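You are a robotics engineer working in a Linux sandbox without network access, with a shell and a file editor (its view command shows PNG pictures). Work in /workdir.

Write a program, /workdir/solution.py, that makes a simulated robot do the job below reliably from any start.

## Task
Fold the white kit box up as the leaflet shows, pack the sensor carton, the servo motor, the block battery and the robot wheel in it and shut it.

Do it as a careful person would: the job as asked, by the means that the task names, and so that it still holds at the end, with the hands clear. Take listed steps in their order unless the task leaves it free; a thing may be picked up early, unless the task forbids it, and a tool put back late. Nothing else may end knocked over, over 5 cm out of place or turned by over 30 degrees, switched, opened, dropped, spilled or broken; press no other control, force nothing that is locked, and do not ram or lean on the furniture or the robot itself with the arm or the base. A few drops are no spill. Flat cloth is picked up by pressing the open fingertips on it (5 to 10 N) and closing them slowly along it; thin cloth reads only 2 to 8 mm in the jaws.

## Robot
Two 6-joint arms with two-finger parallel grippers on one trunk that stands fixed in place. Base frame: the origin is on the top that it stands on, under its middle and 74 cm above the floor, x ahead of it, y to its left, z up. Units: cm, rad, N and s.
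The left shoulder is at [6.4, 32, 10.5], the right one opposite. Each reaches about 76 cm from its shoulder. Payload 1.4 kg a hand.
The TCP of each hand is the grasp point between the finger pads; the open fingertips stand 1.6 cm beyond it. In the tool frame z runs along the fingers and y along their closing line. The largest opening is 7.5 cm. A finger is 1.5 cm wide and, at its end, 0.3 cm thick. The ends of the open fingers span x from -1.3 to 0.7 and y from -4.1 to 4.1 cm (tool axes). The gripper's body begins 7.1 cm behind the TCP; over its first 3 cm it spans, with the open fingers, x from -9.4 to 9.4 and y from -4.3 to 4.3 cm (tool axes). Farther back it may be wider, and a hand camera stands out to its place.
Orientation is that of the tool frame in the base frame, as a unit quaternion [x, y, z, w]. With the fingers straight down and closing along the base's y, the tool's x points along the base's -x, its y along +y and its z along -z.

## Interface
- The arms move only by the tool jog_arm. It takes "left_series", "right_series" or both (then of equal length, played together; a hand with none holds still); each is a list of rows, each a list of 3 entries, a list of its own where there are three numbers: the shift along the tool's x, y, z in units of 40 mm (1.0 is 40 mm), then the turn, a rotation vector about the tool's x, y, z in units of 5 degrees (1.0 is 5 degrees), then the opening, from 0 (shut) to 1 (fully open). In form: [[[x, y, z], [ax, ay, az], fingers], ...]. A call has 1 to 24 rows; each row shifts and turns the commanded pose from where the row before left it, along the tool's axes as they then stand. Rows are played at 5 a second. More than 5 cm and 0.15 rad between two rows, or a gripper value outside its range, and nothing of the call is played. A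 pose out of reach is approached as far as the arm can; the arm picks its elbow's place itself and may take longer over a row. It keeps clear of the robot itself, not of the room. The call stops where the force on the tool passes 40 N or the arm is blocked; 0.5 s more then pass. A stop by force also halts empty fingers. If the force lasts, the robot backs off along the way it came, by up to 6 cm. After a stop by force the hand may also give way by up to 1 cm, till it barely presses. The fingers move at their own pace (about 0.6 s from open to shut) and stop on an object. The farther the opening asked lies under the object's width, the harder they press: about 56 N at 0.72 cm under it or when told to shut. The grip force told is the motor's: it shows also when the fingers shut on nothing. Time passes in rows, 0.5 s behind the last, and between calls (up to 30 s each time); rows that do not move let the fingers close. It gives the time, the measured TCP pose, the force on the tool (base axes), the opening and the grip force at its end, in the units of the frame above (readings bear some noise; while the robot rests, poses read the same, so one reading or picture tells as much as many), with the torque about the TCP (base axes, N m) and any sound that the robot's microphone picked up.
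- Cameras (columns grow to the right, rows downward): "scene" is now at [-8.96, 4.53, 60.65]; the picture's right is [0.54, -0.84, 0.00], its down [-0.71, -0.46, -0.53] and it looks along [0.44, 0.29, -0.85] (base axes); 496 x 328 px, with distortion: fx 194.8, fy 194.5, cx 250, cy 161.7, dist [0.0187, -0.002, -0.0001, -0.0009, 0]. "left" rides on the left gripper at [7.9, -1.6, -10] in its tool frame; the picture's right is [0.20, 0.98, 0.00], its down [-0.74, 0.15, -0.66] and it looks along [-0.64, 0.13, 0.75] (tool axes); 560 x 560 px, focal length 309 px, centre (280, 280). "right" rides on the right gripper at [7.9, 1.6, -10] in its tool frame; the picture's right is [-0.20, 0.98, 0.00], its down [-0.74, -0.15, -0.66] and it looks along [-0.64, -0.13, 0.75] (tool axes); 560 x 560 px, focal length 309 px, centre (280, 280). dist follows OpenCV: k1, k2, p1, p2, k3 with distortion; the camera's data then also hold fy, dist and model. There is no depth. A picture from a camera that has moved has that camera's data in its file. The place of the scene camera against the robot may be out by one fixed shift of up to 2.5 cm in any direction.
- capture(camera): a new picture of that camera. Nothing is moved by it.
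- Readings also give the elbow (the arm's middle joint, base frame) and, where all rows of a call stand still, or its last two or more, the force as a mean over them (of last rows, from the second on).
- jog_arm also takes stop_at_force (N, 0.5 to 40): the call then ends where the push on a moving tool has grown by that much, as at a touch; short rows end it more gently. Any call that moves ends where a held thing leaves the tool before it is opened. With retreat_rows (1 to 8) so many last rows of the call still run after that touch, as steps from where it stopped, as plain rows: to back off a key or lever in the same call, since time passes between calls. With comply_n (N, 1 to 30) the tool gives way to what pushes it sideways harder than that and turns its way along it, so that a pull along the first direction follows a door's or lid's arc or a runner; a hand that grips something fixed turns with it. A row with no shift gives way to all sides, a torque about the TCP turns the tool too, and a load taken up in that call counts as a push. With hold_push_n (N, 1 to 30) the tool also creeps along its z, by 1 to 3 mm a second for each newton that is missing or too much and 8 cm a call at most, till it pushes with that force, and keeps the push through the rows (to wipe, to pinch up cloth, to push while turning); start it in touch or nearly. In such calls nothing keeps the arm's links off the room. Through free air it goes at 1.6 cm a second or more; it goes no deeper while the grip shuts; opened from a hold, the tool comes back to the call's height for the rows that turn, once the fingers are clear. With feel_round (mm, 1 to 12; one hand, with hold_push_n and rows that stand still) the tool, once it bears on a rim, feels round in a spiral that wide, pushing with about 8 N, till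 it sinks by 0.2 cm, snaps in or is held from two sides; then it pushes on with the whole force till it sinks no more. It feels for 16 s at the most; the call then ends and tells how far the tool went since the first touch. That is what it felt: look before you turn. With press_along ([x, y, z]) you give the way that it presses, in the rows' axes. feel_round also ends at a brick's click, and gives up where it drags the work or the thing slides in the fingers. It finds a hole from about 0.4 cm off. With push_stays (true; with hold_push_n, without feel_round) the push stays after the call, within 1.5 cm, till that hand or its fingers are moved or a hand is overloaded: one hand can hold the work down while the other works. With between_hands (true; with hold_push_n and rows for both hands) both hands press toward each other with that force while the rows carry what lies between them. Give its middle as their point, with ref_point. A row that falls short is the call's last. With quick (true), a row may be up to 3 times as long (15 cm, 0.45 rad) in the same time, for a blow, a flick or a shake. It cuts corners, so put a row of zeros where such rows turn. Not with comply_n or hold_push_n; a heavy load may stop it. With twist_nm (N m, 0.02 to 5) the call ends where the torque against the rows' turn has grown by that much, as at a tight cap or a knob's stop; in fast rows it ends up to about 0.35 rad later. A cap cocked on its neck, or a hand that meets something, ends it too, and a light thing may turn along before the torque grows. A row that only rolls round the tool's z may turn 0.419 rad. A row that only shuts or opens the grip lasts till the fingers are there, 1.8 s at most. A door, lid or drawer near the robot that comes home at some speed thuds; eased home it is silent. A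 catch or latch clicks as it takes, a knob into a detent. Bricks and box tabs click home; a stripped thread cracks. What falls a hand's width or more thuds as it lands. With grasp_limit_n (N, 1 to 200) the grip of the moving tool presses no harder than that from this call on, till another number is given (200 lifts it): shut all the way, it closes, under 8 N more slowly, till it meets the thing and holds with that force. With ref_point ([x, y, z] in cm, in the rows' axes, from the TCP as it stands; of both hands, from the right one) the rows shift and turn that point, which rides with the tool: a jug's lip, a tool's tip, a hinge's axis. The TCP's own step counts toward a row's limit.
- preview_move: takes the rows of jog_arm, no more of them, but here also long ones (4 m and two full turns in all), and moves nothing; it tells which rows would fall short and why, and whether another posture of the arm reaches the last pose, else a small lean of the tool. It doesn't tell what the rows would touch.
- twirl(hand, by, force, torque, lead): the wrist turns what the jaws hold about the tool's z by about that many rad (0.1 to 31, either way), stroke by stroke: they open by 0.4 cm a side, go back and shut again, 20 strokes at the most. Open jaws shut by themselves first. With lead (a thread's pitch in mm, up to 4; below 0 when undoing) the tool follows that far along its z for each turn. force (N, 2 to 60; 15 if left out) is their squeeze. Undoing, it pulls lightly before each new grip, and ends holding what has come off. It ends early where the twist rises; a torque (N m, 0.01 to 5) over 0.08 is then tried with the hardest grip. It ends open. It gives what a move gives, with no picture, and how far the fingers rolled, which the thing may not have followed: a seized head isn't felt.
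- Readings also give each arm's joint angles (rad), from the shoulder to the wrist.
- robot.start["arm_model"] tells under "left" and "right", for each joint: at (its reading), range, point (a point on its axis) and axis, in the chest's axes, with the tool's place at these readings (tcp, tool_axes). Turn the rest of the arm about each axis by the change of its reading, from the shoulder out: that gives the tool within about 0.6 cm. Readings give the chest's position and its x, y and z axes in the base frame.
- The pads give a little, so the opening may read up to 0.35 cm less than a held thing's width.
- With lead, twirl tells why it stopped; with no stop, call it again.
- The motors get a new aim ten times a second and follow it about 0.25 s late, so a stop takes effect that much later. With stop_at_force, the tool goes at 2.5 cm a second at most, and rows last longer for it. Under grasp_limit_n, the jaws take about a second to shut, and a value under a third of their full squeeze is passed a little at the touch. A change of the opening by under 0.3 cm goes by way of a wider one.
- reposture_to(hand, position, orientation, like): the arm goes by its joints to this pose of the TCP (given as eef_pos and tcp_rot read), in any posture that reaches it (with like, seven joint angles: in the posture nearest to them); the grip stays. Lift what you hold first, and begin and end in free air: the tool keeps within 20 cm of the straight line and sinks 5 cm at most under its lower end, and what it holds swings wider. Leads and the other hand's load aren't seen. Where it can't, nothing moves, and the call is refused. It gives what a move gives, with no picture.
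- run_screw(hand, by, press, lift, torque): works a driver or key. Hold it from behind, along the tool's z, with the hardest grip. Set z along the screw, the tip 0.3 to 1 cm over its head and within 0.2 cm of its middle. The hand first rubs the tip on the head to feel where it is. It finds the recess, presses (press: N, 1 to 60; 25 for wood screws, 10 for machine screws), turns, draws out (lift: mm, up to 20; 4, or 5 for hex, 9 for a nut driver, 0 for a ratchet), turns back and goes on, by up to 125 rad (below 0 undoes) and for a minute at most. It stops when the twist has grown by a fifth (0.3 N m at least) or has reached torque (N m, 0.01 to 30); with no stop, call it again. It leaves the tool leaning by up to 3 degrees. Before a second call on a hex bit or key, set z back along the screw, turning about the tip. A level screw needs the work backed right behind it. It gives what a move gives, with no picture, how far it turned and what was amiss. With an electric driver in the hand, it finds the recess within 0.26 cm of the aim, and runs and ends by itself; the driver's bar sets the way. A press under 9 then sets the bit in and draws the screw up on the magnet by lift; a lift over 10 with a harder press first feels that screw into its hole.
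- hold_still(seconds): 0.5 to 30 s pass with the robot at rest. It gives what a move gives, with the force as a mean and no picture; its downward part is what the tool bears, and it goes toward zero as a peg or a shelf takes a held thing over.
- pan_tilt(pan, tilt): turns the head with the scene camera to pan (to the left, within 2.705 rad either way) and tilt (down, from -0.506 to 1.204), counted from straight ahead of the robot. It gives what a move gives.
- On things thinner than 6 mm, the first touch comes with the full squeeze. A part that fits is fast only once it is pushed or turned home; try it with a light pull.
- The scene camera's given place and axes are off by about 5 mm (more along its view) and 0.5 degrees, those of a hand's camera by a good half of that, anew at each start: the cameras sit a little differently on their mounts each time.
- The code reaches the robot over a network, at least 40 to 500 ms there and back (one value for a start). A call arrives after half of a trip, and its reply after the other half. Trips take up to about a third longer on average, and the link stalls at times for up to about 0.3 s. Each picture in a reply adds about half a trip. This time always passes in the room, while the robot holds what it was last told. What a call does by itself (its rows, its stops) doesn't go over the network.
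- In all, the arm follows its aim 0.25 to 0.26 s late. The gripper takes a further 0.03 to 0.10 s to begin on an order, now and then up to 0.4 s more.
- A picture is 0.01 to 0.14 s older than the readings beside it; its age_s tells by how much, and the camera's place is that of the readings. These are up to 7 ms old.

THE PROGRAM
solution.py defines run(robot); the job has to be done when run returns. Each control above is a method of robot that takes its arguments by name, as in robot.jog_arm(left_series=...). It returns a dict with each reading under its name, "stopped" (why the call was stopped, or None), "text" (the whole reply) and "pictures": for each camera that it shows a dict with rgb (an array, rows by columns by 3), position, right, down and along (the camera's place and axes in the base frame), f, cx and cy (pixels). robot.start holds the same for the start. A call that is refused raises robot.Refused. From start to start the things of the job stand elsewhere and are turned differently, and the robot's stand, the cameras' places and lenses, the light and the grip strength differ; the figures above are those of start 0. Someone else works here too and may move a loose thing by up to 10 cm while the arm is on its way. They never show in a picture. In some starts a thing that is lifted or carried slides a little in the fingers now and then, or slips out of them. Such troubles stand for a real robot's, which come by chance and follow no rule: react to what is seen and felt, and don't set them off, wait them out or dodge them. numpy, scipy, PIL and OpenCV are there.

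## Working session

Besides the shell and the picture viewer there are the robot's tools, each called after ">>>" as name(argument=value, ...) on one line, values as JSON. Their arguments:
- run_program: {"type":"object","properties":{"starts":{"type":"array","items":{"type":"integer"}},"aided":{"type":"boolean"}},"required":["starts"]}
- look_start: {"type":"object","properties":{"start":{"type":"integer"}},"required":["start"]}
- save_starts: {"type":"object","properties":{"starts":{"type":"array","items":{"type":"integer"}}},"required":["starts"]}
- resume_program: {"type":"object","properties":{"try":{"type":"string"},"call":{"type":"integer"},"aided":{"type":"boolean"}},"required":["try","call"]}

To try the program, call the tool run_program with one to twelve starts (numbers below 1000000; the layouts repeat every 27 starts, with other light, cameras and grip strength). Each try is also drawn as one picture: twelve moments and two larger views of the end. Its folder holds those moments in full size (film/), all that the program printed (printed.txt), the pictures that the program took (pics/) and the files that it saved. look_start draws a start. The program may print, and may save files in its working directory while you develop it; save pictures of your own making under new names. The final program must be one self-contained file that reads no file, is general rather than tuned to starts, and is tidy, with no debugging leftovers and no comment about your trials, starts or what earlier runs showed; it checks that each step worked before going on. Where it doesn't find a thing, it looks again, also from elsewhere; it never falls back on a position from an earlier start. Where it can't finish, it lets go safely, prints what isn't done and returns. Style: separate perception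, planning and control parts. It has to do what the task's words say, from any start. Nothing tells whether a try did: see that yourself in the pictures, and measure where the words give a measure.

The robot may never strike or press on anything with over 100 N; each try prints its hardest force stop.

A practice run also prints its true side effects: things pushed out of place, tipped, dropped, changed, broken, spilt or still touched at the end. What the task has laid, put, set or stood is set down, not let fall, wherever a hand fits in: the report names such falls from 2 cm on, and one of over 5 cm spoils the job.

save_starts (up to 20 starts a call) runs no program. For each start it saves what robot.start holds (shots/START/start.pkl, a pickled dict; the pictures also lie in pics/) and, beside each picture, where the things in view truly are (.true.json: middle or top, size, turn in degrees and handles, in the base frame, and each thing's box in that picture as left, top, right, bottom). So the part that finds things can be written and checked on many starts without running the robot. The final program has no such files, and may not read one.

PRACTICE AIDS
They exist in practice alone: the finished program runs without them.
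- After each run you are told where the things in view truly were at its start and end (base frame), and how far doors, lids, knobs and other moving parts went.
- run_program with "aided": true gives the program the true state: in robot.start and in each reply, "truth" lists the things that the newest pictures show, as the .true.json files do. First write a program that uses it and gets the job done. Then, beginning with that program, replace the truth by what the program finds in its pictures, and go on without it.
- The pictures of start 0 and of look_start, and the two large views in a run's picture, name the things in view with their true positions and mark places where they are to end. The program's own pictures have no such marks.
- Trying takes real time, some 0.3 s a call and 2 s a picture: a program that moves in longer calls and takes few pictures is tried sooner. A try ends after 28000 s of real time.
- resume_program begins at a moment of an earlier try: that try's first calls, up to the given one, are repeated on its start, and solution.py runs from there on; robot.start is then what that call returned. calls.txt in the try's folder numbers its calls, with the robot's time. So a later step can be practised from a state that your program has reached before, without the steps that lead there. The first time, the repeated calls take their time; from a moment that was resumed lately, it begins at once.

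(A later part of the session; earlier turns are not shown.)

>>> resume_program(try="024_start6", call=155, aided=true)

```text
start 6: the program ran to its end; ended at 481 s after 62 calls; force stops 0; side effects: kit box is still touched; picture: runs/025_start6/film.png
truly, at the start (base frame, cm): white kit box middle [25.6, -11.7, 0.2], turned 101.0 degrees; sensor carton middle [29.9, 18.9, 1.3], turned -109.0 degrees; white kit box inside top [25.5, -11.7, 0.3], turned 101.0 degrees; servo motor middle [21.8, 22.3, 1.4], turned -118.0 degrees; block battery middle [25.2, 30.4, 1.3], turned -107.0 degrees; robot wheel middle [33.1, 27.1, 1.3], turned -113.0 degrees; white kit box left front ear middle [36.8, -20.2, 0.2], turned to -0.0 degrees (shut 90.0, open 0.0); kit tray middle [27.5, 24.6, 0.6], turned -113.0 degrees; white kit box left side middle [27.7, -22.0, 0.2], turned to -0.0 degrees (shut 90.0, open 0.0); white kit box front wall middle [34.5, -9.9, 0.2], turned to -0.0 degrees (shut 90.0, open 0.0); white kit box wall top middle [37.1, -9.4, 0.2], turned to -0.0 degrees (shut 90.0, open 0.0); white kit box inner wall middle [39.7, -8.9, 0.2], turned to 0.0 degrees (shut 90.0, open 0.0); white kit box left back ear middle [18.9, -23.8, 0.2], turned to 0.0 degrees (shut 90.0, open 0.0); white kit box back wall middle [16.8, -13.5, 0.2], turned to -0.0 degrees (shut 90.0, open 0.0); white kit box right front ear middle [32.6, 0.4, 0.2], turned to -0.0 degrees (shut 90.0, open 0.0); white kit box left lid wing middle [10.1, -24.5, 0.2], turned to 0.0 degrees (shut 90.0, open 0.0)
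truly, at the end (base frame, cm): white kit box middle [27.5, -1.6, 0.2], turned -130.0 degrees; sensor carton middle [29.9, 18.9, 1.3], turned -109.0 degrees; white kit box inside top [27.7, -1.7, 0.3], turned -130.0 degrees; servo motor middle [21.8, 22.3, 1.4], turned -118.0 degrees; block battery middle [25.2, 30.4, 1.3], turned -107.0 degrees; robot wheel middle [33.1, 27.1, 1.3], turned -113.0 degrees; white kit box back wall middle [34.4, -7.4, 0.2], turned to 0.1 degrees (shut 90.0, open 0.0); white kit box left front ear middle [26.3, 6.7, 2.8], turned to 89.8 degrees (shut 90.0, open 0.0); white kit box left back ear middle [36.1, -1.3, 2.8], turned to 90.0 degrees (shut 90.0, open 0.0); white kit box front wall middle [20.7, 4.3, 0.2], turned to 0.1 degrees (shut 90.0, open 0.0); white kit box right back ear middle [28.2, -14.7, 2.0], turned to -1.3 degrees (shut 90.0, open 0.0); white kit box right side middle [21.4, -8.9, 2.1], turned to 54.1 degrees (shut 90.0, open 0.0); white kit box left side middle [33.0, 4.8, 2.5], turned to 83.4 degrees (shut 90.0, open 0.0); white kit box wall top middle [18.6, 6.0, 0.2], turned to 0.4 degrees (shut 90.0, open 0.0); white kit box inner wall middle [16.6, 7.7, 0.2], turned to -0.4 degrees (shut 90.0, open 0.0); white kit box lid middle [40.9, -13.0, 0.2], turned to -0.1 degrees (shut 90.0, open 0.0)
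truly, parts that move: white kit box left front ear turns from 90 (shut) to 0 (open) degrees: -0 at the start, -0.7 to 172 on the way, 89.8 at the end; white kit box left side turns from 90 (shut) to 0 (open) degrees: -0 at the start, -0 to 89.6 on the way, 83.4 at the end; white kit box front wall turns from 90 (shut) to 0 (open) degrees: -0 at the start, -0.1 to 0.4 on the way, 0.1 at the end; white kit box wall top turns from 90 (shut) to 0 (open) degrees: -0 at the start, -0 to 4.2 on the way, 0.4 at the end; white kit box inner wall turns from 90 (shut) to 0 (open) degrees: 0 at the start, -0.5 to 4.2 on the way, -0.4 at the end; white kit box left back ear turns from 90 (shut) to 0 (open) degrees: 0 at the start, -0.6 to 172 on the way, 90 at the end; white kit box back wall turns from 90 (shut) to 0 (open) degrees: -0 at the start, -0.6 to 0.3 on the way, 0.1 at the end; white kit box right front ear turns from 90 (shut) to 0 (open) degrees: -0 at the start, -4.3 to -0 on the way, -1.2 at the end
.6  0.08 0.18] g14 
lifted  t394 [13.1  0.   0.4] F[  2.  -0. -18.] w7.06 [16.65 -0.01  0.52] [9.59 0.06 0.2 ] g14 WT=4 IW=4
lifted  t396 [12.2  0.3  1.2] F[  2.   1. -15.] w5.54 [14.8   0.43  2.18] [9.62 0.08 0.25] g0 WT=0 IW=-0
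left    t398 [12.9  0.5  5.6] F[-1. -0.  2.] w7.29 
ready   t409 [0.9 l -1 10] 
down    t410 [13.9  0.2 -0.1] F[  1.  -0. -19.] w7.45 [10.2   0.14 -0.01] [17.65  0.19 -0.26] g0  box [27.9, -1.9, 0.2] -130.0 t0
touch   t415 [14.2  0.  -0.1] F[ -0.  -1. -21.] w5.83 [11.25 -0.01 -0.05] [17.08  0.04 -0.06] g17  box [27.7, -1.8, 0.2] -130.0 t0
lifted  t415 [14.3  0.1  0.1] F[  2.  -0. -21.] w5.84 [11.39  0.03 -0.  ] [17.23  0.08  0.12] g16 IW=2
lifted  t416 [14.4  0.   0. ] F[  2.  -0. -21.] w5.83 [11.44 -0.02 -0.08] [17.27  0.02  0.17] g15 WT=2
lifted  t417 [14.3  0.   0.1] F[  2.  -0. -21.] w5.83 [11.34  0.01 -0.03] [17.16  0.05  0.27] g15 
lifted  t418 [14.2  0.   0.2] F[  2.  -0. -20.] w5.83 [11.3   0.02  0.  ] [17.12  0.06  0.41] g15 IW=4
lifted  t418 [14.2  0.   0.3] F[  2.  -0. -21.] w5.81 [11.33 -0.01  0.07] [17.12  0.02  0.58] g14 WT=4
lifted  t420 [13.6 -0.2  1.3] F[  1.  -0. -17.] w5.38 [11.13 -0.09  0.22] [16.03 -0.4   2.42] g0 WT=1 IW=-0
  look l True (143, 160) IW3~1(-0)
left    t422 [12.9  0.   5.7] F[-1. -0.  4.] w7.33 
ready   t428 [0.9 l -1 10] 
down    t430 [13.9  0.2 -0.2] F[  1.  -0. -19.] w7.33 [10.2   0.2  -0.09] [17.53  0.25 -0.27] g0 
touch   t435 [13.6  0.1 -0.3] F[  1.  -1. -19.] w6.78 [10.24  0.12 -0.22] [17.02  0.16 -0.36] g14  box [27.5, -1.6, 0.2] -130.0 t0
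lifted  t437 [12.7 -0.   1.2] F[  2.  -0. -18.] w5.47 [10.18  0.14  0.18] [15.24 -0.22  2.22] g0 
  look l True (135, 157) IW2~1(-0)
left    t439 [12.8  0.1  5.6] F[-1. -0.  4.] w7.49 
ready   t463 [2.2 l 1 -2 15 0] hold [-4.  0.] lean 42 
step    t464 [15.7 -2.9  1.4] F[1. 0. 4.] w0.00 
step    t465 [13.5 -2.5  4.6] F[ 0. -0.  0.] w0.00 
step    t467 [10.7 -2.4  7. ] F[-0. -0. -2.] w0.00 
step    t469 [ 9.1 -2.5  7.5] F[-0.  0. -2.] w1.54 
step    t470 [ 9.  -2.6  6.4] F[-1. -0. -2.] w5.48 
step    t472 [ 7.6 -2.7  5.2] F[-0.  0. -1.] w5.77 
step    t474 [ 7.3 -2.9  3.5] F[-1. -0. -3.] w5.99 
step    t475 [ 6.7 -2.9  2.6] F[-0. -0. -1.] w5.11 
step    t476 [ 6.2 -2.8  2.1] F[ 0. -0. -1.] w2.57 
step    t478 [ 6.3 -2.8  1.9] F[ 0. -0. -1.] w1.41 
bent    t478 [ 6.3 -2.8  1.9] F[ 0. -0. -1.] w1.41 
shut    t479 [ 6.4 -2.7  1.9] F[-0. -0. -1.] w0.19 
  look l True (108, 116) FW89~1(0) WT90~3(0) IW90~3(-0)
left    t481 [ 6.4 -2.4  6.8] F[0. 0. 2.] w3.01
```

```bash
cd /workdir; cat > exp/q1.py <<'E'
def lift(d,name,mode):
    hand,(down,touch,lift,leave)=d.begin(EdgeLift(d.angles,name))
    d.follow(hand,down); d.follow(hand,touch,18); d.note('touch',hand)
    fine=[s.but(opening=lift[0].opening) for s in through([touch[-1]]+lift,1,.02)]
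    n={'A':1,'B':5}[mode]
    for i in range(0,len(fine),n):
        d.follow(hand,fine[i:i+n]); A=d.true_angles(); print(mode,i,d.arms.width(hand),d.arms.reading[hand+'_gripper_force'],d.tip(hand,1)[2].round(2),d.tip(hand,-1)[2].round(2),A['wall top'],A['inner wall'])
        if d.arms.reading[hand+'_gripper_force']<1: break
    d.end(hand,leave,{name:(12,8)})
    return d.angles['inner wall']>3
def main(d):
    for a in 'BA':
        if lift(d,'inner wall',a): break
E
./mk.sh exp/q1.py; python3 tools/resume.py 024 IW
```

```text
try 024_start6 call 155
```

>>> resume_program(try="024_start6", call=155, aided=true)

```text
start 6: the program ran to its end; ended at 438 s after 45 calls; force stops 0; side effects: none; picture: runs/026_start6/film.png
truly, at the start (base frame, cm): white kit box middle [25.6, -11.7, 0.2], turned 101.0 degrees; sensor carton middle [29.9, 18.9, 1.3], turned -109.0 degrees; white kit box inside top [25.5, -11.7, 0.3], turned 101.0 degrees; servo motor middle [21.8, 22.3, 1.4], turned -118.0 degrees; block battery middle [25.2, 30.4, 1.3], turned -107.0 degrees; robot wheel middle [33.1, 27.1, 1.3], turned -113.0 degrees; white kit box left front ear middle [36.8, -20.2, 0.2], turned to -0.0 degrees (shut 90.0, open 0.0); kit tray middle [27.5, 24.6, 0.6], turned -113.0 degrees; white kit box left side middle [27.7, -22.0, 0.2], turned to -0.0 degrees (shut 90.0, open 0.0); white kit box front wall middle [34.5, -9.9, 0.2], turned to -0.0 degrees (shut 90.0, open 0.0); white kit box wall top middle [37.1, -9.4, 0.2], turned to -0.0 degrees (shut 90.0, open 0.0); white kit box inner wall middle [39.7, -8.9, 0.2], turned to 0.0 degrees (shut 90.0, open 0.0); white kit box left back ear middle [18.9, -23.8, 0.2], turned to 0.0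 degrees (shut 90.0, open 0.0); white kit box back wall middle [16.8, -13.5, 0.2], turned to -0.0 degrees (shut 90.0, open 0.0); white kit box right front ear middle [32.6, 0.4, 0.2], turned to -0.0 degrees (shut 90.0, open 0.0); white kit box left lid wing middle [10.1, -24.5, 0.2], turned to 0.0 degrees (shut 90.0, open 0.0)
truly, at the end (base frame, cm): white kit box middle [27.8, -1.9, 0.2], turned -130.0 degrees; sensor carton middle [29.9, 18.9, 1.3], turned -109.0 degrees; white kit box inside top [27.9, -2.1, 0.3], turned -130.0 degrees; servo motor middle [21.8, 22.3, 1.4], turned -118.0 degrees; block battery middle [25.2, 30.4, 1.3], turned -107.0 degrees; robot wheel middle [33.1, 27.1, 1.3], turned -113.0 degrees; white kit box wall top middle [18.9, 5.6, 0.2], turned to 0.9 degrees (shut 90.0, open 0.0); white kit box inner wall middle [16.8, 7.3, 0.2], turned to -0.4 degrees (shut 90.0, open 0.0); white kit box front wall middle [20.9, 3.9, 0.2], turned to 0.0 degrees (shut 90.0, open 0.0); white kit box left front ear middle [26.5, 6.3, 2.8], turned to 89.5 degrees (shut 90.0, open 0.0); white kit box right front ear middle [14.6, -3.3, 2.0], turned to -1.2 degrees (shut 90.0, open 0.0); white kit box left side middle [33.2, 4.5, 2.5], turned to 84.0 degrees (shut 90.0, open 0.0); white kit box right side middle [21.7, -9.2, 2.1], turned to 54.1 degrees (shut 90.0, open 0.0); white kit box left back ear middle [36.4, -1.6, 2.8], turned to 90.1 degrees (shut 90.0, open 0.0); kit tray middle [27.5, 24.6, 0.6], turned -113.0 degrees; white kit box back wall middle [34.7, -7.8, 0.2], turned to -0.0 degrees (shut 90.0, open 0.0)
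truly, parts that move: white kit box left front ear turns from 90 (shut) to 0 (open) degrees: -0 at the start, -0 to 89.9 on the way, 89.5 at the end; white kit box left side turns from 90 (shut) to 0 (open) degrees: -0 at the start, -0 to 84.1 on the way, 84 at the end; white kit box front wall turns from 90 (shut) to 0 (open) degrees: -0 at the start, -0.1 to -0 on the way, 0 at the end; white kit box wall top turns from 90 (shut) to 0 (open) degrees: -0 at the start, -0 to 13.1 on the way, 0.9 at the end; white kit box inner wall turns from 90 (shut) to 0 (open) degrees: 0 at the start, -0.4 to 12.5 on the way, -0.4 at the end; white kit box left back ear turns from 90 (shut) to 0 (open) degrees: 0 at the start, 0 to 90.2 on the way, 90.1 at the end; white kit box back wall turns from 90 (shut) to 0 (open) degrees: -0 at the start, -0.2 to -0 on the way, -0 at the end; white kit box right front ear turns from 90 (shut) to 0 (open) degrees: -0 at the start, -1.2 to -0 on the way, -1.2 at the end
  look r True (155, 203) S+72~1(54) fe+90~1(-1)
ready   t384 [0.6 r 1 -10] S+=54 S-=84 fe-=90 be-=90 box [28.1, -2.1, 0.2] -130.0 t0
touch   t391 [13.1 -0.1  0.1] F[  0.  -0. -19.] w7.08 [16.63 -0.17 -0.07] [ 9.55 -0.05  0.19] g16  box [27.9, -2.0, 0.2] -130.0 t0
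B 0 7.05 15.0 0.51 0.2 3.7 3.7
B 5 7.0 11.1 1.13 0.22 7.6 7.3
B 10 5.43 0.0 1.31 0.24 0.4 -0.3
left    t398 [13.1  0.3  5.6] F[-1. -0.  3.] w7.34 
ready   t410 [0.9 l -1 10] 
touch   t418 [13.7 -0.  -0.1] F[  0.  -1. -21.] w6.79 [10.28 -0.05 -0.02] [17.07  0.02 -0.16] g17  box [27.8, -1.9, 0.2] -130.0 t0
A 0 6.73 14.2 -0.07 -0.01 1.3 1.0
A 1 6.72 14.3 -0.11 0.07 2.1 1.8
A 2 6.72 13.6 -0.0 0.21 2.4 2.2
A 3 6.72 13.7 0.02 0.38 3.3 3.2
A 4 6.71 13.2 0.04 0.5 3.8 3.7
A 5 6.7 12.2 0.06 0.64 4.6 4.6
A 6 6.7 12.2 0.06 0.74 5.3 5.2
A 7 6.7 10.3 0.07 0.83 5.9 5.7
A 8 6.59 11.7 0.08 0.93 6.3 6.6
A 9 6.58 11.0 0.09 1.03 7.1 6.9
A 10 6.3 11.2 0.11 1.2 8.0 8.1
A 11 6.16 11.3 0.11 1.28 8.6 8.7
A 12 6.06 10.2 0.11 1.35 9.1 8.8
A 13 5.63 9.7 0.14 1.44 9.5 9.6
A 14 5.62 9.4 0.13 1.54 10.3 10.0
A 15 5.6 8.8 0.12 1.58 10.7 10.3
A 16 5.63 8.5 0.12 1.7 11.5 11.1
A 17 5.63 8.0 0.13 1.78 12.0 11.5
A 18 5.59 7.2 0.16 1.9 12.7 12.1
A 19 5.55 7.0 0.19 1.97 13.1 12.5
A 20 5.4 0.0 0.17 1.98 0.6 -0.4
  look l True (135, 166) IW3~1(-0)
left    t438 [12.8 -0.   5.5] F[-1. -0.  5.] w7.38
```

```bash
cd /workdir; python3 - <<'E'
s=open('src/c_shapes.py').read()
a=s.index("class EdgeLift(Task):"); b=s.index("class Overbend(Task):")
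s=s[:a]+'''class EdgeLift(Task):
    """One finger pins the card short of a crease while the other lifts the edge beyond it by friction.

    The jaws shut step by step; the pinning finger then slides, which keeps the squeeze at its friction.
    """

    options = [(abs(sway) / 30, (finger, sway)) for finger in (1, -1) for sway in (0, -10, 10, -20, 20)]
    PRESS, GIVE = 20, 0.18

    def __init__(self, angles, name, end=36):
        super().__init__(angles)
        crease, self.out, self.length = LEAVES[name]
        self.inset, self.squeezes = (0.75, (3, 6)) if name == 'inner wall' else (2.2, (2, 4, 6, 8))
        self.crease, self.start, self.end = np.array([*crease, CARD]), angles[name], end
        self.near, self.backed = self.crease - self.inset * self.out, [self.crease + (self.length + 1) * self.out]

    def edge(self, angle):
        a = np.radians(angle)
        return self.length * np.array([np.cos(a), np.sin(a)]) + CARD / 2 * np.array([np.sin(a), -1 - np.cos(a)])

    def legs(self, finger, sway, tighter=0):
        def stop(inset, tilt, opening, press=0.0, share=0.0, asked=None):
            axes = turn(self.out, np.radians(sway)) @ frame(self.out * np.sin(tilt) - Z * np.cos(tilt), self.out * finger)
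            between_tips = finger * opening * share * Y
            return Stop(self.crease - inset * self.out + axes @ between_tips, axes, opening if asked is None else asked,
                        fingertip(-finger, opening) + between_tips, -press * Z)

        reach = self.edge(self.start)[0]
        flat, bite = np.arctan2(-CARD, self.inset + reach), self.edge(self.start)[1] + CARD
        wide = min(self.inset + reach + 0.55, FULL_OPENING)
        asked = self.inset + reach - 0.4 - tighter * JAW_STEP
        inset = asked + self.GIVE - reach
        ready, touch = stop(self.inset, flat, wide), stop(inset, flat - 0.012, asked + self.GIVE, self.PRESS, 0.25, asked)
        lift = []
        for row, angle in enumerate(np.linspace(self.start, self.end, 9)[1:], 1):
            asked -= JAW_STEP * (row in self.squeezes)
            out, up = self.edge(angle)
            inset = min(inset, np.sqrt((asked + self.GIVE) ** 2 - up ** 2 + bite ** 2) - out)
            tilt = np.arctan2(up, inset + out) - np.arcsin(bite / np.hypot(up, inset + out))
            lift.append(stop(inset, tilt, asked + self.GIVE, self.PRESS, 0, asked))
        free = stop(inset, tilt, asked + 2)
        return [[ready.shifted(6 * Z), ready.shifted(0.6 * Z)],
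                through([ready.shifted(0.6 * Z), ready, stop(self.inset, flat - 0.012, wide, self.PRESS, 0.25)]), [touch], lift,
                [stop(inset, tilt, asked + more, press) for more, press in ((0.6, 18), (1.1, 14), (1.6, 9), (2, 4))] +
                [free.shifted(0.3 * Z), free.shifted(4 * Z)]]


'''+s[b:]
s=s.replace("'inner wall': ((11.7, 0), X, 4.7)","'inner wall': ((12.03, 0), X, 4.37)")
s=s.replace("""            return push_on('inner wall', angles, (16.4, v), -X, 1.3, axes, opening=opening, finger=finger, **how)""","""            return push_on('inner wall', angles, (16.4, v), -X, 1.3, axes, opening=JAW_STEP * round(opening / JAW_STEP), finger=finger, **how)""")
open('src/c_shapes.py','w').write(s)
s=open('src/a_geometry.py').read()
s=s.replace("FULL_OPENING = 7.5\n","FULL_OPENING = 7.5\nJAW_STEP = 0.33  # the least change of the opening that the jaws make directly\n")
open('src/a_geometry.py','w').write(s)
s=open('src/e_job.py').read()
a=s.index("    def lift_edge"); b=s.index("    def overbend")
s=s[:a]+'''    def lift_edge(self, name):
        task = EdgeLift(self.angles, name)
        hand, (down, *_) = self.begin(task)
        self.follow(hand, down, 200)
        for tighter in range(3):
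            touch, lift, leave = task.legs(*self.choice[2], tighter)[2:]
            self.follow(hand, touch)
            self.note('touch', hand)
            if self.arms.reading[hand + '_gripper_force'] > 7:
                break
        self.follow(hand, lift)
        self.note('lifted', hand)
        self.end(hand, leave, {name: (12, 8)})

'''+s[b:]
open('src/e_job.py','w').write(s)
E
cat > exp/q1.py <<'E'
SIM=dict(box=(28,-2,230),angles={'right side':54,'left side':84})
def main(d):
    for n in ('inner wall',('wing',1),('wing',-1),'flap'):
        d.make_room([EdgeLift(d.angles,n)])
        for _ in range(2):
            d.lift_edge(n)
            if d.angles[n]>5: break
E
python3 mim/go.py exp/q1.py | cut -c1-200;./mk.sh exp/q1.py; python3 tools/resume.py 024 IW
```

```text
--- {} None
ready   t7 [0.7 r 1 -10] S+=54 S-=84
touch   t9 [14.1  0.   0.2] F[  0.  -0. -21.] w4.79 [16.54  0.01  0.11] [11.76  0.08  0.38] g6 
touch   t10 [14.2  0.   0.3] F[  1.   0. -20.] w4.52 [16.49  0.02  0.12] [11.97  0.07  0.39] g10 
lifted  t12 [13.9  0.1  1.7] F[  2.  -1. -20.] w3.93 [15.46  0.18  2.86] [12.25 -0.05  0.61] g15 IW=39
left    t14 [14.9  0.   6.5] F[ 0.  1. -1.] w5.73 WT=-6 IW=20
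ready   t19 [0.2 r 1 10] 
touch   t21 [-18.7   9.    0.3] F[ -1.   0. -21.] w5.72 [-18.77  11.84   0.11] [-18.68   6.13   0.39] g8  box [0.  0.2 0.1] [ 0.  0. -0.]
lifted  t24 [-18.5   8.8   1.4] F[ -1.   2. -19.] w4.34 [-18.37  10.71   2.37] [-18.55   6.81   0.47] g3 W+=35 box [ 0.3 -0.2  0.1] [ 0.  0. -0.]
left    t25 [-19.    9.6   5.9] F[-0.  1.  0.] w6.30 W+=18
goal [24.   20.   80.01] 1.8 0 t25 
ready   t34 [1.3 l S- -1 0] 
gripped t35 [ 0.8 -8.4  2.5] F[-0.  0.  2.] w-0.00 BW=-2 S-=89 box [-0.3 -0.3  0.3] [ 0. -1.  0.]
slid    t43 [ 1.  -8.2  7.3] F[0. 0. 1.] w3.50 BW=0 S-=84
ready   t47 [1.5 l 1 0] 
touch   t50 [-18.9  -8.9   0.2] F[ -0.  -0. -20.] w5.62 [-18.94 -11.74   0.01] [-18.93  -6.13   0.29] g0 
touch   t51 [-19.   -9.    0.2] F[  0.  -1. -20.] w5.42 [-18.96 -11.68   0.01] [-18.95  -6.27   0.3 ] g10 
lifted  t53 [-19.2  -8.7   1.3] F[ -0.  -2. -18.] w4.02 [-19.17 -10.44   2.23] [-19.15  -6.86   0.39] g4 W-=35 box [-0.   0.1  0. ] [ 0. -0. -1.]
left    t55 [-19.1 -10.4   6.3] F[ 1. -0. -0.] w5.97 W-=18
ready   t60 [1.5 l -1 0] 
touch   t62 [-24.9  -0.    0.2] F[ -1.  -0. -20.] w5.66 [-22.05  -0.03   0.29] [-27.71  -0.01   0.01] g0 
touch   t63 [-24.9  -0.    0.2] F[ -1.   0. -20.] w5.42 [-22.21  -0.03   0.29] [-27.62  -0.03   0.01] g8  box [-0.2 -0.   0. ] [ 0. -0.  0.]
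lifted  t65 [-24.6  -0.2   1.3] F[ -2.   0. -18.] w4.03 [-22.82  -0.21   0.39] [-26.42  -0.23   2.21] g2 FL=34 box [0.5 0.  0. ] [ 0. -0.  0.]
left    t67 [-26.4  -0.2   6.2] F[-0.  1. -1.] w6.00 FL=18
try 024_start6 call 155
```

>>> resume_program(try="024_start6", call=155, aided=true)

```text
start 6: the program ran to its end; ended at 507 s after 90 calls; force stops 0; side effects: none; picture: runs/027_start6/film.png
truly, at the start (base frame, cm): white kit box middle [25.6, -11.7, 0.2], turned 101.0 degrees; sensor carton middle [29.9, 18.9, 1.3], turned -109.0 degrees; white kit box inside top [25.5, -11.7, 0.3], turned 101.0 degrees; servo motor middle [21.8, 22.3, 1.4], turned -118.0 degrees; block battery middle [25.2, 30.4, 1.3], turned -107.0 degrees; robot wheel middle [33.1, 27.1, 1.3], turned -113.0 degrees; white kit box left front ear middle [36.8, -20.2, 0.2], turned to -0.0 degrees (shut 90.0, open 0.0); kit tray middle [27.5, 24.6, 0.6], turned -113.0 degrees; white kit box left side middle [27.7, -22.0, 0.2], turned to -0.0 degrees (shut 90.0, open 0.0); white kit box front wall middle [34.5, -9.9, 0.2], turned to -0.0 degrees (shut 90.0, open 0.0); white kit box wall top middle [37.1, -9.4, 0.2], turned to -0.0 degrees (shut 90.0, open 0.0); white kit box inner wall middle [39.7, -8.9, 0.2], turned to 0.0 degrees (shut 90.0, open 0.0); white kit box left back ear middle [18.9, -23.8, 0.2], turned to 0.0 degrees (shut 90.0, open 0.0); white kit box back wall middle [16.8, -13.5, 0.2], turned to -0.0 degrees (shut 90.0, open 0.0); white kit box right front ear middle [32.6, 0.4, 0.2], turned to -0.0 degrees (shut 90.0, open 0.0); white kit box left lid wing middle [10.1, -24.5, 0.2], turned to 0.0 degrees (shut 90.0, open 0.0)
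truly, at the end (base frame, cm): white kit box middle [28.2, -20.5, 0.2], turned -12.0 degrees; sensor carton middle [29.9, 18.9, 1.3], turned -109.0 degrees; white kit box inside top [28.2, -20.4, 0.3], turned -12.0 degrees; servo motor middle [21.8, 22.3, 1.4], turned -118.0 degrees; block battery middle [25.2, 30.4, 1.3], turned -107.0 degrees; robot wheel middle [33.1, 27.1, 1.3], turned -113.0 degrees; white kit box lid flap middle [33.5, 4.5, 0.2], turned to 0.4 degrees (shut 90.0, open 0.0); white kit box lid middle [31.8, -3.4, 0.2], turned to 0.0 degrees (shut 90.0, open 0.0); white kit box left lid wing middle [22.7, -1.1, 0.2], turned to 2.9 degrees (shut 90.0, open 0.0); white kit box right lid wing middle [41.1, -5.1, 0.2], turned to 0.7 degrees (shut 90.0, open 0.0); white kit box back wall middle [30.1, -11.7, 0.2], turned to -0.0 degrees (shut 90.0, open 0.0); white kit box right back ear middle [39.4, -13.8, 2.0], turned to -1.0 degrees (shut 90.0, open 0.0); white kit box left back ear middle [23.8, -13.1, 2.8], turned to 89.5 degrees (shut 90.0, open 0.0); kit tray middle [27.5, 24.6, 0.6], turned -113.0 degrees; white kit box left side middle [19.9, -18.8, 2.5], turned to 83.8 degrees (shut 90.0, open 0.0); white kit box right side middle [37.5, -22.5, 2.1], turned to 54.8 degrees (shut 90.0, open 0.0)
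truly, parts that move: white kit box left front ear turns from 90 (shut) to 0 (open) degrees: -0 at the start, -0 to 89.9 on the way, 89.2 at the end; white kit box left side turns from 90 (shut) to 0 (open) degrees: -0 at the start, -0 to 90.2 on the way, 83.8 at the end; white kit box front wall turns from 90 (shut) to 0 (open) degrees: -0 at the start, -0.2 to 0.1 on the way, 0 at the end; white kit box wall top turns from 90 (shut) to 0 (open) degrees: -0 at the start, -0.5 to 0.7 on the way, 0.3 at the end; white kit box inner wall turns from 90 (shut) to 0 (open) degrees: 0 at the start, -0.3 to 0.7 on the way, 0.4 at the end; white kit box left back ear turns from 90 (shut) to 0 (open) degrees: 0 at the start, 0 to 90.2 on the way, 89.5 at the end; white kit box back wall turns from 90 (shut) to 0 (open) degrees: -0 at the start, -0.4 to 0.2 on the way, -0 at the end; white kit box right front ear turns from 90 (shut) to 0 (open) degrees: -0 at the start, -1.2 to -0 on the way, -1.1 at the end
 -19.] w4.20 [-18.23  10.34   2.01] [-18.51   6.53   0.26] g0  box [27.9, -2.1, 0.2] -130.0 t0
  look r True (116, 124) W+4~2(1)
left    t415 [-19.    9.7   5.6] F[ 1. -1.  3.] w6.27  box [28.0, -2.2, 0.2] -130.0 t0
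ready   t420 [0.4 r 1 10] 
touch   t423 [-18.5   9.1  -0. ] F[ -1.   0. -21.] w5.73 [-18.59  11.93  -0.12] [-18.51   6.21   0.08] g9  box [27.8, -2.3, 0.2] -130.0 t0
lifted  t425 [-18.4   8.6   1.1] F[ -1.   1. -18.] w4.22 [-18.25  10.49   2.  ] [-18.52   6.66   0.26] g0  box [27.8, -2.1, 0.2] -129.0 t0
  look r True (116, 123) W+4~2(0)
left    t427 [-18.9   9.8   5.6] F[ 0. -0.  2.] w6.33  box [27.9, -2.1, 0.2] -129.0 t0
goal [ 28.   -20.   260.02] 1.6 0 t427 
ready   t440 [0.8 r S- -1 -15] 
gripped t443 [ 1.  -8.3  2.1] F[ 0. -0. -0.] w0.24 S-=90 box [27.8, -2.1, 0.2] -130.0 t0
slid    t453 [ 0.6 -8.2  7.1] F[-0.  0.  2.] w3.53 S-=84 box [28.0, -20.7, 0.2] -11.0 t0
ready   t461 [1.2 r 1 -10] 
touch   t463 [-18.8  -8.8   0. ] F[ -0.  -0. -21.] w5.75 [-18.86 -11.69  -0.11] [-18.82  -5.95   0.15] g8 
lifted  t466 [-18.8  -8.4   1.1] F[ -0.  -2. -18.] w4.20 [-18.65 -10.34   1.98] [-18.93  -6.52   0.26] g0 W-=2 box [28.0, -20.8, 0.2] -12.0 t0
left    t467 [-18.9  -9.7   5.5] F[0. 0. 1.] w6.31 
ready   t472 [1.2 r 1 0] 
touch   t475 [-18.9  -8.8  -0.1] F[  0.  -0. -20.] w5.87 [-18.93 -11.68  -0.21] [-18.89  -5.82   0.06] g14  box [28.0, -20.7, 0.2] -12.0 t0
lifted  t477 [-19.1  -8.5   1. ] F[ -0.  -2. -18.] w4.25 [-19.05 -10.44   1.8 ] [-19.06  -6.52   0.16] g0  box [28.1, -20.7, 0.2] -12.0 t0
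  look r True (54, 59) W-6~2(3)
left    t479 [-19.   -9.8   5.2] F[-0.  1.  2.] w6.26  box [28.1, -20.8, 0.2] -12.0 t0
ready   t486 [1.2 r 1 -10] 
touch   t489 [-24.9   0.1   0. ] F[ -1.   0. -19.] w5.83 [-27.81   0.14  -0.11] [-21.99   0.07   0.18] g13  box [28.1, -20.5, 0.2] -12.0 t0
lifted  t491 [-24.2  -0.1   1. ] F[ -2.  -0. -19.] w4.21 [-26.1   -0.26   1.83] [-22.26   0.04   0.11] g0  box [28.1, -20.7, 0.2] -12.0 t0
left    t493 [-25.4  -0.    5.5] F[0. 0. 0.] w6.37 
ready   t499 [1.2 r 1 -10] 
touch   t502 [-24.9   0.1   0. ] F[ -1.   0. -19.] w5.69 [-27.7    0.15  -0.08] [-22.01   0.06   0.17] g6  box [28.2, -20.5, 0.2] -12.0 t0
touch   t503 [-25.  -0.   0.] F[ -0.   0. -20.] w5.50 [-27.78  -0.02  -0.1 ] [-22.29  -0.07   0.16] g13 
lifted  t505 [-24.   -0.2   0.8] F[ -2.  -0. -19.] w3.97 [-25.79  -0.36   1.71] [-22.22  -0.06  -0.01] g0  box [28.2, -20.6, 0.2] -12.0 t0
left    t507 [-25.5  -0.2   5.2] F[1. 0. 1.] w6.05  box [28.2, -20.5, 0.2] -12.0 t0
```

```bash
cd /workdir; cat > exp/q1.py <<'E'
def lift(d,name):
    task=EdgeLift(d.angles,name); hand,(down,touch,lift,leave)=d.begin(task)
    d.follow(hand,down,200); f=d.choice[2][0]
    for i,s in enumerate(touch+lift):
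        d.follow(hand,[s]); A=d.true_angles(); r=d.arms.reading; o=task.out
        a,b=[d.tip(hand,k)-task.crease for k in (-f,f)]; F=np.array(r[hand+'_ft_force'])@d.E.heading
        print(i,'%.2f %.2f g%.0f pin %.2f %.2f tip %.2f %.2f F %.0f %.0f'%(s.opening,d.arms.width(hand),r[hand+'_gripper_force'],a@o,a[2],b@o,b[2],F@o,F[2]),A[name],d.things()['white kit box']['centre'][:2] if 'white kit box' in d.things() else '')
        if i and r[hand+'_gripper_force']<1: break
    d.end(hand,leave,{name:(12,8)})
def main(d):
    lift(d,'inner wall'); lift(d,('wing',1))
E
./mk.sh exp/q1.py; python3 tools/resume.py 024 IW
```

```text
try 024_start6 call 155
```

>>> resume_program(try="024_start6", call=155, aided=true)

```text
start 6: the program ran to its end; ended at 404 s after 21 calls; force stops 0; side effects: none; picture: runs/028_start6/film.png
truly, at the start (base frame, cm): white kit box middle [25.6, -11.7, 0.2], turned 101.0 degrees; sensor carton middle [29.9, 18.9, 1.3], turned -109.0 degrees; white kit box inside top [25.5, -11.7, 0.3], turned 101.0 degrees; servo motor middle [21.8, 22.3, 1.4], turned -118.0 degrees; block battery middle [25.2, 30.4, 1.3], turned -107.0 degrees; robot wheel middle [33.1, 27.1, 1.3], turned -113.0 degrees; white kit box left front ear middle [36.8, -20.2, 0.2], turned to -0.0 degrees (shut 90.0, open 0.0); kit tray middle [27.5, 24.6, 0.6], turned -113.0 degrees; white kit box left side middle [27.7, -22.0, 0.2], turned to -0.0 degrees (shut 90.0, open 0.0); white kit box front wall middle [34.5, -9.9, 0.2], turned to -0.0 degrees (shut 90.0, open 0.0); white kit box wall top middle [37.1, -9.4, 0.2], turned to -0.0 degrees (shut 90.0, open 0.0); white kit box inner wall middle [39.7, -8.9, 0.2], turned to 0.0 degrees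 (shut 90.0, open 0.0); white kit box left back ear middle [18.9, -23.8, 0.2], turned to 0.0 degrees (shut 90.0, open 0.0); white kit box back wall middle [16.8, -13.5, 0.2], turned to -0.0 degrees (shut 90.0, open 0.0); white kit box right front ear middle [32.6, 0.4, 0.2], turned to -0.0 degrees (shut 90.0, open 0.0); white kit box left lid wing middle [10.1, -24.5, 0.2], turned to 0.0 degrees (shut 90.0, open 0.0)
truly, at the end (base frame, cm): white kit box middle [28.0, -2.3, 0.2], turned -131.0 degrees; sensor carton middle [29.9, 18.9, 1.3], turned -109.0 degrees; white kit box inside top [28.2, -2.4, 0.3], turned -131.0 degrees; servo motor middle [21.8, 22.3, 1.4], turned -118.0 degrees; block battery middle [25.2, 30.4, 1.3], turned -107.0 degrees; robot wheel middle [33.1, 27.1, 1.3], turned -113.0 degrees; white kit box right lid wing middle [35.4, -21.1, 0.2], turned to 1.4 degrees (shut 90.0, open 0.0); white kit box right back ear middle [28.6, -15.4, 2.0], turned to -1.3 degrees (shut 90.0, open 0.0); white kit box lid middle [41.3, -13.7, 0.2], turned to 0.1 degrees (shut 90.0, open 0.0); white kit box lid flap middle [47.4, -19.0, 0.2], turned to 0.5 degrees (shut 90.0, open 0.0); white kit box back wall middle [34.9, -8.2, 0.2], turned to -0.1 degrees (shut 90.0, open 0.0); white kit box left lid wing middle [47.7, -6.7, 0.2], turned to 0.3 degrees (shut 90.0, open 0.0); white kit box right side middle [21.8, -9.6, 2.1], turned to 54.1 degrees (shut 90.0, open 0.0); white kit box left back ear middle [36.6, -2.1, 2.8], turned to 90.0 degrees (shut 90.0, open 0.0); kit tray middle [27.5, 24.6, 0.6], turned -113.0 degrees; white kit box left side middle [33.5, 4.0, 2.5], turned to 84.0 degrees (shut 90.0, open 0.0)
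truly, parts that move: white kit box left front ear turns from 90 (shut) to 0 (open) degrees: -0 at the start, -0 to 89.9 on the way, 89.6 at the end; white kit box left side turns from 90 (shut) to 0 (open) degrees: -0 at the start, -0 to 84.1 on the way, 84 at the end; white kit box front wall turns from 90 (shut) to 0 (open) degrees: -0 at the start, -0.2 to -0 on the way, -0.1 at the end; white kit box wall top turns from 90 (shut) to 0 (open) degrees: -0 at the start, -0 to 3 on the way, 0.3 at the end; white kit box inner wall turns from 90 (shut) to 0 (open) degrees: 0 at the start, -0.4 to 8.6 on the way, 0.1 at the end; white kit box left back ear turns from 90 (shut) to 0 (open) degrees: 0 at the start, 0 to 90.2 on the way, 90 at the end; white kit box back wall turns from 90 (shut) to 0 (open) degrees: -0 at the start, -0.6 to -0 on the way, -0.1 at the end; white kit box right front ear turns from 90 (shut) to 0 (open) degrees: -0 at the start, -1.2 to -0 on the way, -1.2 at the end
  look r True (162, 204) S+72~1(54) fe+90~1(-1)
ready   t382 [-0.0 r 1 -20] S+=54 S-=84 fe-=90 be-=90 box [28.1, -2.1, 0.2] -130.0 t0
0 4.72 4.81 g9 pin -0.37 -0.07 tip 4.43 -0.35 F 0 19 -0.4 [28.0, -2.1]
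1 4.72 4.81 g9 pin -0.35 -0.05 tip 4.46 0.02 F 3 20 3.3 [28.0, -2.1]
2 4.72 4.80 g8 pin -0.39 -0.08 tip 4.39 0.29 F 3 20 6.0 [28.0, -2.1]
3 4.39 4.54 g9 pin -0.25 -0.08 tip 4.24 0.58 F 2 21 8.6 [28.1, -2.1]
4 4.39 4.36 g0 pin -0.31 -0.15 tip 3.94 0.77 F 3 19 0.1 [28.1, -2.1]
  look r True (103, 107) be+90~1(-1)
left    t391 [14.4  0.8  5.5] F[-0.  0.  0.] w6.09 
ready   t397 [0.2 r 1 10] 
0 5.62 5.79 g10 pin -1.34 -0.43 tip 4.44 -0.59 F 2 20 0.1 [28.0, -2.2]
1 5.62 5.78 g9 pin -1.38 -0.40 tip 4.39 -0.23 F 3 20 4.9 [28.0, -2.2]
2 5.29 5.25 g0 pin -1.17 -0.28 tip 4.06 0.10 F 3 20 1.4 [28.0, -2.1]
  look r True (117, 127) W+5~2(1)
left    t404 [-18.7   9.3   5.5] F[ 1. -1.  3.] w6.25  box [28.0, -2.3, 0.2] -131.0 t0
```

```bash
cd /workdir; cp src/c_shapes.py /tmp/c_shapes_pinch.py; python3 - <<'E'
s=open('src/c_shapes.py').read()
a=s.index("class EdgeLift(Task):"); b=s.index("class Overbend(Task):")
s=s[:a]+'''class EdgeLift(Task):
    """A finger's pad pushes on a panel's edge and takes it up by friction, far enough for the crease to set."""

    hold_force, OPENING = 26, 3.0
    options = [(abs(across) / 50 + abs(out - 14) / 50, (blades, out, across))
               for blades in (1, -1) for out in (14, 28) for across in (-26, -13, 0, 13, 26)]

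    def __init__(self, angles, name, hold_on, push=12, end=48):
        super().__init__(angles)
        crease, self.out, length = LEAVES[name]
        self.name, self.hold_on, self.push, self.end = name, hold_on, push, end
        self.hinge = 'front wall' if name == 'inner wall' else name
        self.rim = self.near = np.array([*crease, 0]) + length * self.out
        self.backed, self.hold_shear = [self.rim + self.out], 0.35 * push * self.out
        self.states = [self.raised(angle) for angle in np.linspace(angles[self.hinge], end, 4)]

    def raised(self, angle):
        curl = 9 * np.tanh((angle - self.angles[self.hinge]) / 18)
        curled = {name: self.angles[name] + curl for name in ('wall top', 'inner wall') if self.name == 'inner wall'}
        return {**self.angles, **curled, self.hinge: angle}

    def legs(self, blades, out, across):
        beside = np.cross(self.out, Z)
        axes = hanging(blades * beside, out * self.out + across * beside)
        finger = int(np.sign(self.out @ axes[:, 1]))
        corner = fingertip(finger, self.OPENING) + 0.55 * np.clip(-axes[2, 0] * 8, -1, 1) * X

        def at(angle, push=0.0, gap=0.0, down=0.0):
            R, t = placement(self.name, self.raised(angle))
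            edge = R @ (self.rim + 0.05 * Z) + t
            lever = edge - PANELS[self.hinge].pivot * np.append(abs(self.out[:2]), 1)
            crease = np.interp(angle - self.angles[self.hinge], (0, 12), (0, 15)) * bool(push) / np.linalg.norm(lever)
            force = -push * unit(lever) + crease * np.cross(beside, unit(lever)) - down * Z
            return Stop(edge + gap * self.out, axes, self.OPENING, corner, force)

        start, rest = self.angles[self.hinge], max(0.4 * self.end, self.angles[self.hinge])
        ready = at(start, gap=0.9).shifted(0.4 * Z)
        touch = through([ready, at(start, gap=0.8, down=5), at(start, down=4), at(start, self.push, down=3)], 0.3)
        angles = np.r_[np.arange(start, start + 16, 2), np.arange(start + 16, self.end + 1, 4)]
        clear = at(rest, gap=1.0)
        return [[from_above(ready, 6), ready], touch + [at(angle, self.push) for angle in angles],
                [at(angle, 0.8 * self.push) for angle in np.linspace(self.end, rest, 4)[1:]] + [at(rest), clear, from_above(clear, 7)]]


'''+s[b:]
s=s.replace("hold_on, hold_force, options, backed, least_worth = (), 14, (), (), -0.8","hold_on, hold_force, hold_shear, options, backed, least_worth = (), 14, 0 * X, (), (), -0.8")
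open('src/c_shapes.py','w').write(s)
s=open('src/c_zplanner.py').read()
s=s.replace("-task.hold_force * Z","task.hold_shear - task.hold_force * Z")
open('src/c_zplanner.py','w').write(s)
s=open('src/e_job.py').read()
a=s.index("    def lift_edge"); b=s.index("    def overbend")
s=s[:a]+'''    def lift_edge(self, name, hold_on, push=12):
        task = EdgeLift(self.angles, name, hold_on, push)
        hand, (lift, leave) = self.begin(task)
        self.follow(hand, lift)
        self.note('lifted', hand)
        self.end(hand, leave, {task.hinge: (18, 10)})

'''+s[b:]
s=s.replace("""            self.holding[hand] = stop
""","""        elif not np.allclose(now.force, stop.force):
            self.follow(hand, between(now, stop))
        self.holding[hand] = stop
""")
s=s.replace("""        self.estimate.box_may_have_moved(0.3, 0.01)
""","""        self.estimate.box_may_have_moved(0.3, 0.01)
""")
open('src/e_job.py','w').write(s)
s=open('dev/harness.py').read()
s=s.replace("        if tag in ('down', 'touch', 'lifted'): out","        if tag in ('down', 'touch'): out")
open('dev/harness.py','w').write(s)
E
cat > exp/q1.py <<'E'
SIM=dict(box=(28,-2,230),angles={'right side':54,'left side':84},mu_f=.55)
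def main(d):
    d.angles.update(d.true_angles()); d.angles.update({('side',1):54,('front ear',1):0,('back ear',1):0}); d.STEP=9
    for n,h,p in (('inner wall',('bottom',),8),(('wing',1),('lid',),12),(('wing',-1),('lid',),12),('flap',('lid',),14)):
        d.make_room([EdgeLift(d.angles,n,h,p)])
        d.lift_edge(n,h,p)
E
python3 mim/go.py exp/q1.py | cut -c1-200;./mk.sh exp/q1.py; python3 tools/resume.py 024 IW
```

```text
--- {} None
ready   t11 [2.5 l 1 14 0] hold [4. 0.] lean 30 S+=54 S-=84
step    t14 [14.9 -0.1  0.9] F[-7. -1.  4.] w3.05 FW=2 WT=2
step    t16 [8.9 0.4 7.5] F[ 0. -1.  0.] w3.00 FW=0 WT=14 IW=19
step    t18 [ 7.9 -0.3  8.7] F[ 1. -0.  0.] w3.00 
lifted  t18 [ 7.9 -0.3  8.7] F[ 1. -0.  0.] w3.00 
left    t20 [14.7 -0.3  7.6] F[1. 0. 2.] w3.00 
ready   t34 [2.5 r -1 14 0] hold [-17.5   0. ] lean 30 
step    t36 [-12.8  10.6   1. ] F[ 1. -0. -1.] w3.00 
step    t39 [-12.2  11.1   2.2] F[-0.  0.  2.] w3.00 
step    t41 [-12.1  10.3   3.8] F[ 1.  0. -1.] w3.00 
lifted  t41 [-12.1  10.3   3.8] F[ 1.  0. -1.] w3.00 
left    t43 [-18.8  10.5   7.7] F[-1.  2.  2.] w3.00 
goal [22.   22.   70.01] 1.4 0 t43 
ready   t52 [1.3 l S- -1 0] 
gripped t53 [ 0.7 -8.6  2.5] F[-0.  0.  2.] w-0.00 S-=89 box [-0.2 -0.5  0.2] [ 1. -1. -0.]
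step    t55 [  5.7 -15.6   2.5] F[-0. -0.  0.] w-0.03 W+=2 box [ 5.7 -7.4  0.4] [ 2. -1. -7.]
step    t57 [  6.1 -18.9   2.5] F[-0.  0.  1.] w-0.03  box [ 10.1 -11.8   0.4] [  2.  -2. -37.]
step    t60 [ 11.7 -18.4   2.6] F[ 0. -0.  1.] w-0.02  box [ 18.7 -14.3   0.4] [  1.  -2. -67.]
step    t61 [ 12.6 -18.3   2.2] F[ 0. -0.  0.] w-0.00  box [ 19.9 -14.6   0.3] [  1.  -1. -71.]
slid    t62 [ 1.1 -8.4  7.2] F[-0.  0.  2.] w3.50 S-=84
ready   t73 [2.4 r -1 14 0] hold [-17.5   0. ] lean 15 
step    t75 [-13.8  -9.    0.8] F[4. 0. 1.] w3.00 be-=9
step    t78 [-12.6  -9.1   2.4] F[2. 0. 2.] w3.00 S-=82 be-=11
step    t80 [-10.9  -8.5   4. ] F[-0. -0.  2.] w3.00 S-=84 be-=6
lifted  t80 [-10.9  -8.5   4. ] F[-0. -0.  2.] w3.00 
left    t82 [-18.8 -10.8   7.7] F[-1. -1.  1.] w3.00 
ready   t100 [2.0 r 1 14 -26] hold [-13.5   4.5] lean 15 
step    t103 [-26.    0.4   0.7] F[15.  1. -1.] w3.09 
step    t106 [-17.3   0.3   8.2] F[ 6.  1. -3.] w3.00 FL=37
step    t108 [-17.4   0.    6.7] F[-0. -0. -1.] w3.00 
lifted  t108 [-17.4   0.    6.7] F[-0. -0. -1.] w3.00 
left    t110 [-26.7   0.5   7.8] F[-1. -0.  2.] w3.00 
try 024_start6 call 155
```

```bash
cd /workdir; python3 - <<'E'
s=open('src/c_shapes.py').read()
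s=s.replace("lever = edge - PANELS[self.hinge].pivot * np.append(abs(self.out[:2]), 1)","lever = (edge - PANELS[self.hinge].pivot) * (1 - abs(beside))")
open('src/c_shapes.py','w').write(s)
E
cat > exp/q2.py <<'E'
SIM=dict(box=(28,-2,230),angles={'right side':54,'left side':84},mu_f=.55)
def main(d):
    d.STEP=3; d.CONTACTS=.5
    for n,h,p in (('inner wall',('bottom',),8),(('wing',1),('lid',),12)):
        d.lift_edge(n,h,p)
E
python3 mim/go.py exp/q2.py | cut -c1-200
```

```text
--- {} None
ready   t11 [2.5 l 1 14 0] hold [4. 0.] lean 30 S+=54 S-=84 | 
step    t13 [16.1 -0.1  0.4] F[-2.  1. -7.] w3.00  | 
step    t14 [14.9 -0.1  0.4] F[-5.  0. -4.] w3.02  | inner wall/l f1 0 3
step    t15 [14.9 -0.1  0.9] F[-7. -1.  4.] w3.05 FW=2 WT=2 | inner wall/l f1 0 8
step    t16 [14.3 -0.1  2.9] F[-8.  0.  0.] w3.05 FW=0 WT=12 IW=19 | inner wall/l f1 0 10
step    t17 [9.4 0.6 6.6] F[-1. -1.  0.] w3.00 WT=14 | 
step    t19 [8.9 0.4 7.5] F[ 0. -1.  0.] w3.00  | 
step    t20 [ 8.4 -0.   8.3] F[ 0. -1.  0.] w3.00  | 
step    t21 [ 7.9 -0.4  8.7] F[ 1. -0.  0.] w3.00  | 
lifted  t21 [ 7.9 -0.4  8.7] F[ 1. -0.  0.] w3.00  | 
left    t23 [14.7 -0.3  7.6] F[1. 0. 2.] w3.00  | 
ready   t36 [2.5 r -1 14 0] hold [-13.5   4.5] lean 42  | lid/l f1 0 27
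step    t37 [-18.7  11.2   0.4] F[ 0. -2. -7.] w3.00  | lid/l f1 0 27
step    t38 [-19.   10.1   0.4] F[ 0. -5. -4.] w3.03  | lid/l f1 0 26, r lid wing/r f-1 0 5
step    t40 [-19.   10.    0.4] F[  0. -13.  -0.] w3.08  | lid/l f1 0 27, r lid wing/r f-1 0 12
step    t41 [-19.    9.9   1.1] F[  0. -12.   2.] w3.08 W+=9 | lid/l f1 0 27, r lid wing/r f-1 0 13
step    t42 [-19.    9.1   3. ] F[  0. -14.  -5.] w3.07 W+=41 | lid/l f1 0 26, r lid wing/r f-1 0 17
step    t43 [-20.6   3.6   5.5] F[ 0. -2. -1.] w3.00 W+=43 | lid/l f1 0 26
step    t44 [-20.6   3.2   5.8] F[ 0. -0. -2.] w3.00  | lid/l f1 0 26
step    t46 [-20.5   3.5   5.2] F[ 0. -0. -2.] w3.00  | lid/l f1 0 26
step    t46 [-20.4   3.7   4.8] F[ 0. -0. -1.] w3.00  | lid/l f1 0 26
lifted  t46 [-20.4   3.7   4.8] F[ 0. -0. -1.] w3.00  | lid/l f1 0 26
left    t49 [-18.7  10.6   7.7] F[-1.  2.  2.] w3.00  | lid/l f1 0 26
```

```bash
cd /workdir; python3 - <<'E'
s=open('src/c_shapes.py').read()
s=s.replace("""        self.hinge = 'front wall' if name == 'inner wall' else name
""","""        self.hinges = ('wall top', name) if name == 'inner wall' else (name,)
        self.start = sum(angles[hinge] for hinge in self.hinges)
""")
s=s.replace("np.linspace(angles[self.hinge], end, 4)","np.linspace(self.start, end, 4)")
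a=s.index("        curl = 9 *"); b=s.index("    def legs(self, blades, out, across):\n        beside = np.cross(self.out, Z)\n        axes = hanging(blades")
s=s[:a]+"        return {**self.angles, **{hinge: angle / len(self.hinges) for hinge in self.hinges}}\n\n"+s[b:]
s=s.replace("PANELS[self.hinge].pivot","PANELS[self.hinges[0]].pivot").replace("angle - self.angles[self.hinge], (0, 12)","(angle - self.start) / len(self.hinges), (0, 12)")
s=s.replace("start, rest = self.angles[self.hinge], max(0.4 * self.end, self.angles[self.hinge])","start, rest = self.start, max(0.4 * self.end, self.start)")
open('src/c_shapes.py','w').write(s)
s=open('src/e_job.py').read()
s=s.replace("def lift_edge(self, name, hold_on, push=12):\n        task = EdgeLift(self.angles, name, hold_on, push)","def lift_edge(self, name, hold_on, push=12, end=42):\n        task = EdgeLift(self.angles, name, hold_on, push, end)").replace("{task.hinge: (18, 10)}","{hinge: (15, 10) for hinge in task.hinges}")
open('src/e_job.py','w').write(s)
E
cat > exp/q2.py <<'E'
SIM=dict(box=(28,-2,230),angles={'right side':54,'left side':84},mu_f=.55)
def main(d):
    d.angles.update({('side',1):54,('front ear',1):0,('back ear',1):0}); d.STEP=4
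    for n,h,p,e in (('inner wall',('bottom',),12,70),(('wing',1),('lid',),12,42)):
        d.lift_edge(n,h,p,e)
E
python3 mim/go.py exp/q2.py | cut -c1-200; ./mk.sh exp/q2.py; python3 tools/resume.py 024 IW
```

```text
--- {} None
ready   t13 [2.5 l -1 14 0] hold [4. 0.] lean 30 S+=54 S-=84
step    t14 [16.  -0.1  0.4] F[-3. -1. -8.] w3.01 
step    t16 [14.9  0.2  0.4] F[-13.  -0.  -4.] w3.07 FW=2 IW=-3
step    t17 [14.9  0.2  0.9] F[-11.  -0.   3.] w3.08 WT=2 IW=-1
step    t18 [14.7  0.2  1.8] F[-12.  -0.  -0.] w3.07 FW=0 WT=7 IW=9
step    t20 [12.4  0.2  4.8] F[-13.   0. -10.] w3.03 WT=13 IW=52
step    t21 [8.3 1.8 5.7] F[-1. -0. -2.] w3.00 WT=15 IW=27
step    t23 [8.6 1.5 5.4] F[-0. -0. -1.] w3.00 
step    t24 [8.9 1.3 5.1] F[-0. -0. -1.] w3.00 
lifted  t24 [8.9 1.3 5.1] F[-0. -0. -1.] w3.00 
left    t26 [15.1 -0.2  7.7] F[2. 1. 2.] w3.00 
ready   t41 [2.5 r -1 14 0] hold [-13.5   4.5] lean 42 
step    t43 [-18.7  11.1   0.4] F[ 0. -3. -7.] w3.01 
step    t44 [-19.   10.    0.4] F[  0. -13.  -3.] w3.07 
step    t45 [-19.    9.9   1. ] F[  0. -12.   2.] w3.08 W+=9
step    t47 [-19.1   6.1   4.7] F[-1. -9. -5.] w3.00 W+=60
step    t48 [-20.7   3.2   5.8] F[ 0. -1. -1.] w3.00 W+=44
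step    t49 [-20.6   3.4   5.4] F[ 0. -0. -2.] w3.00 
lifted  t49 [-20.6   3.4   5.4] F[ 0. -0. -2.] w3.00 
left    t52 [-18.7  10.6   7.7] F[-1.  2.  2.] w3.00 
try 024_start6 call 155
```

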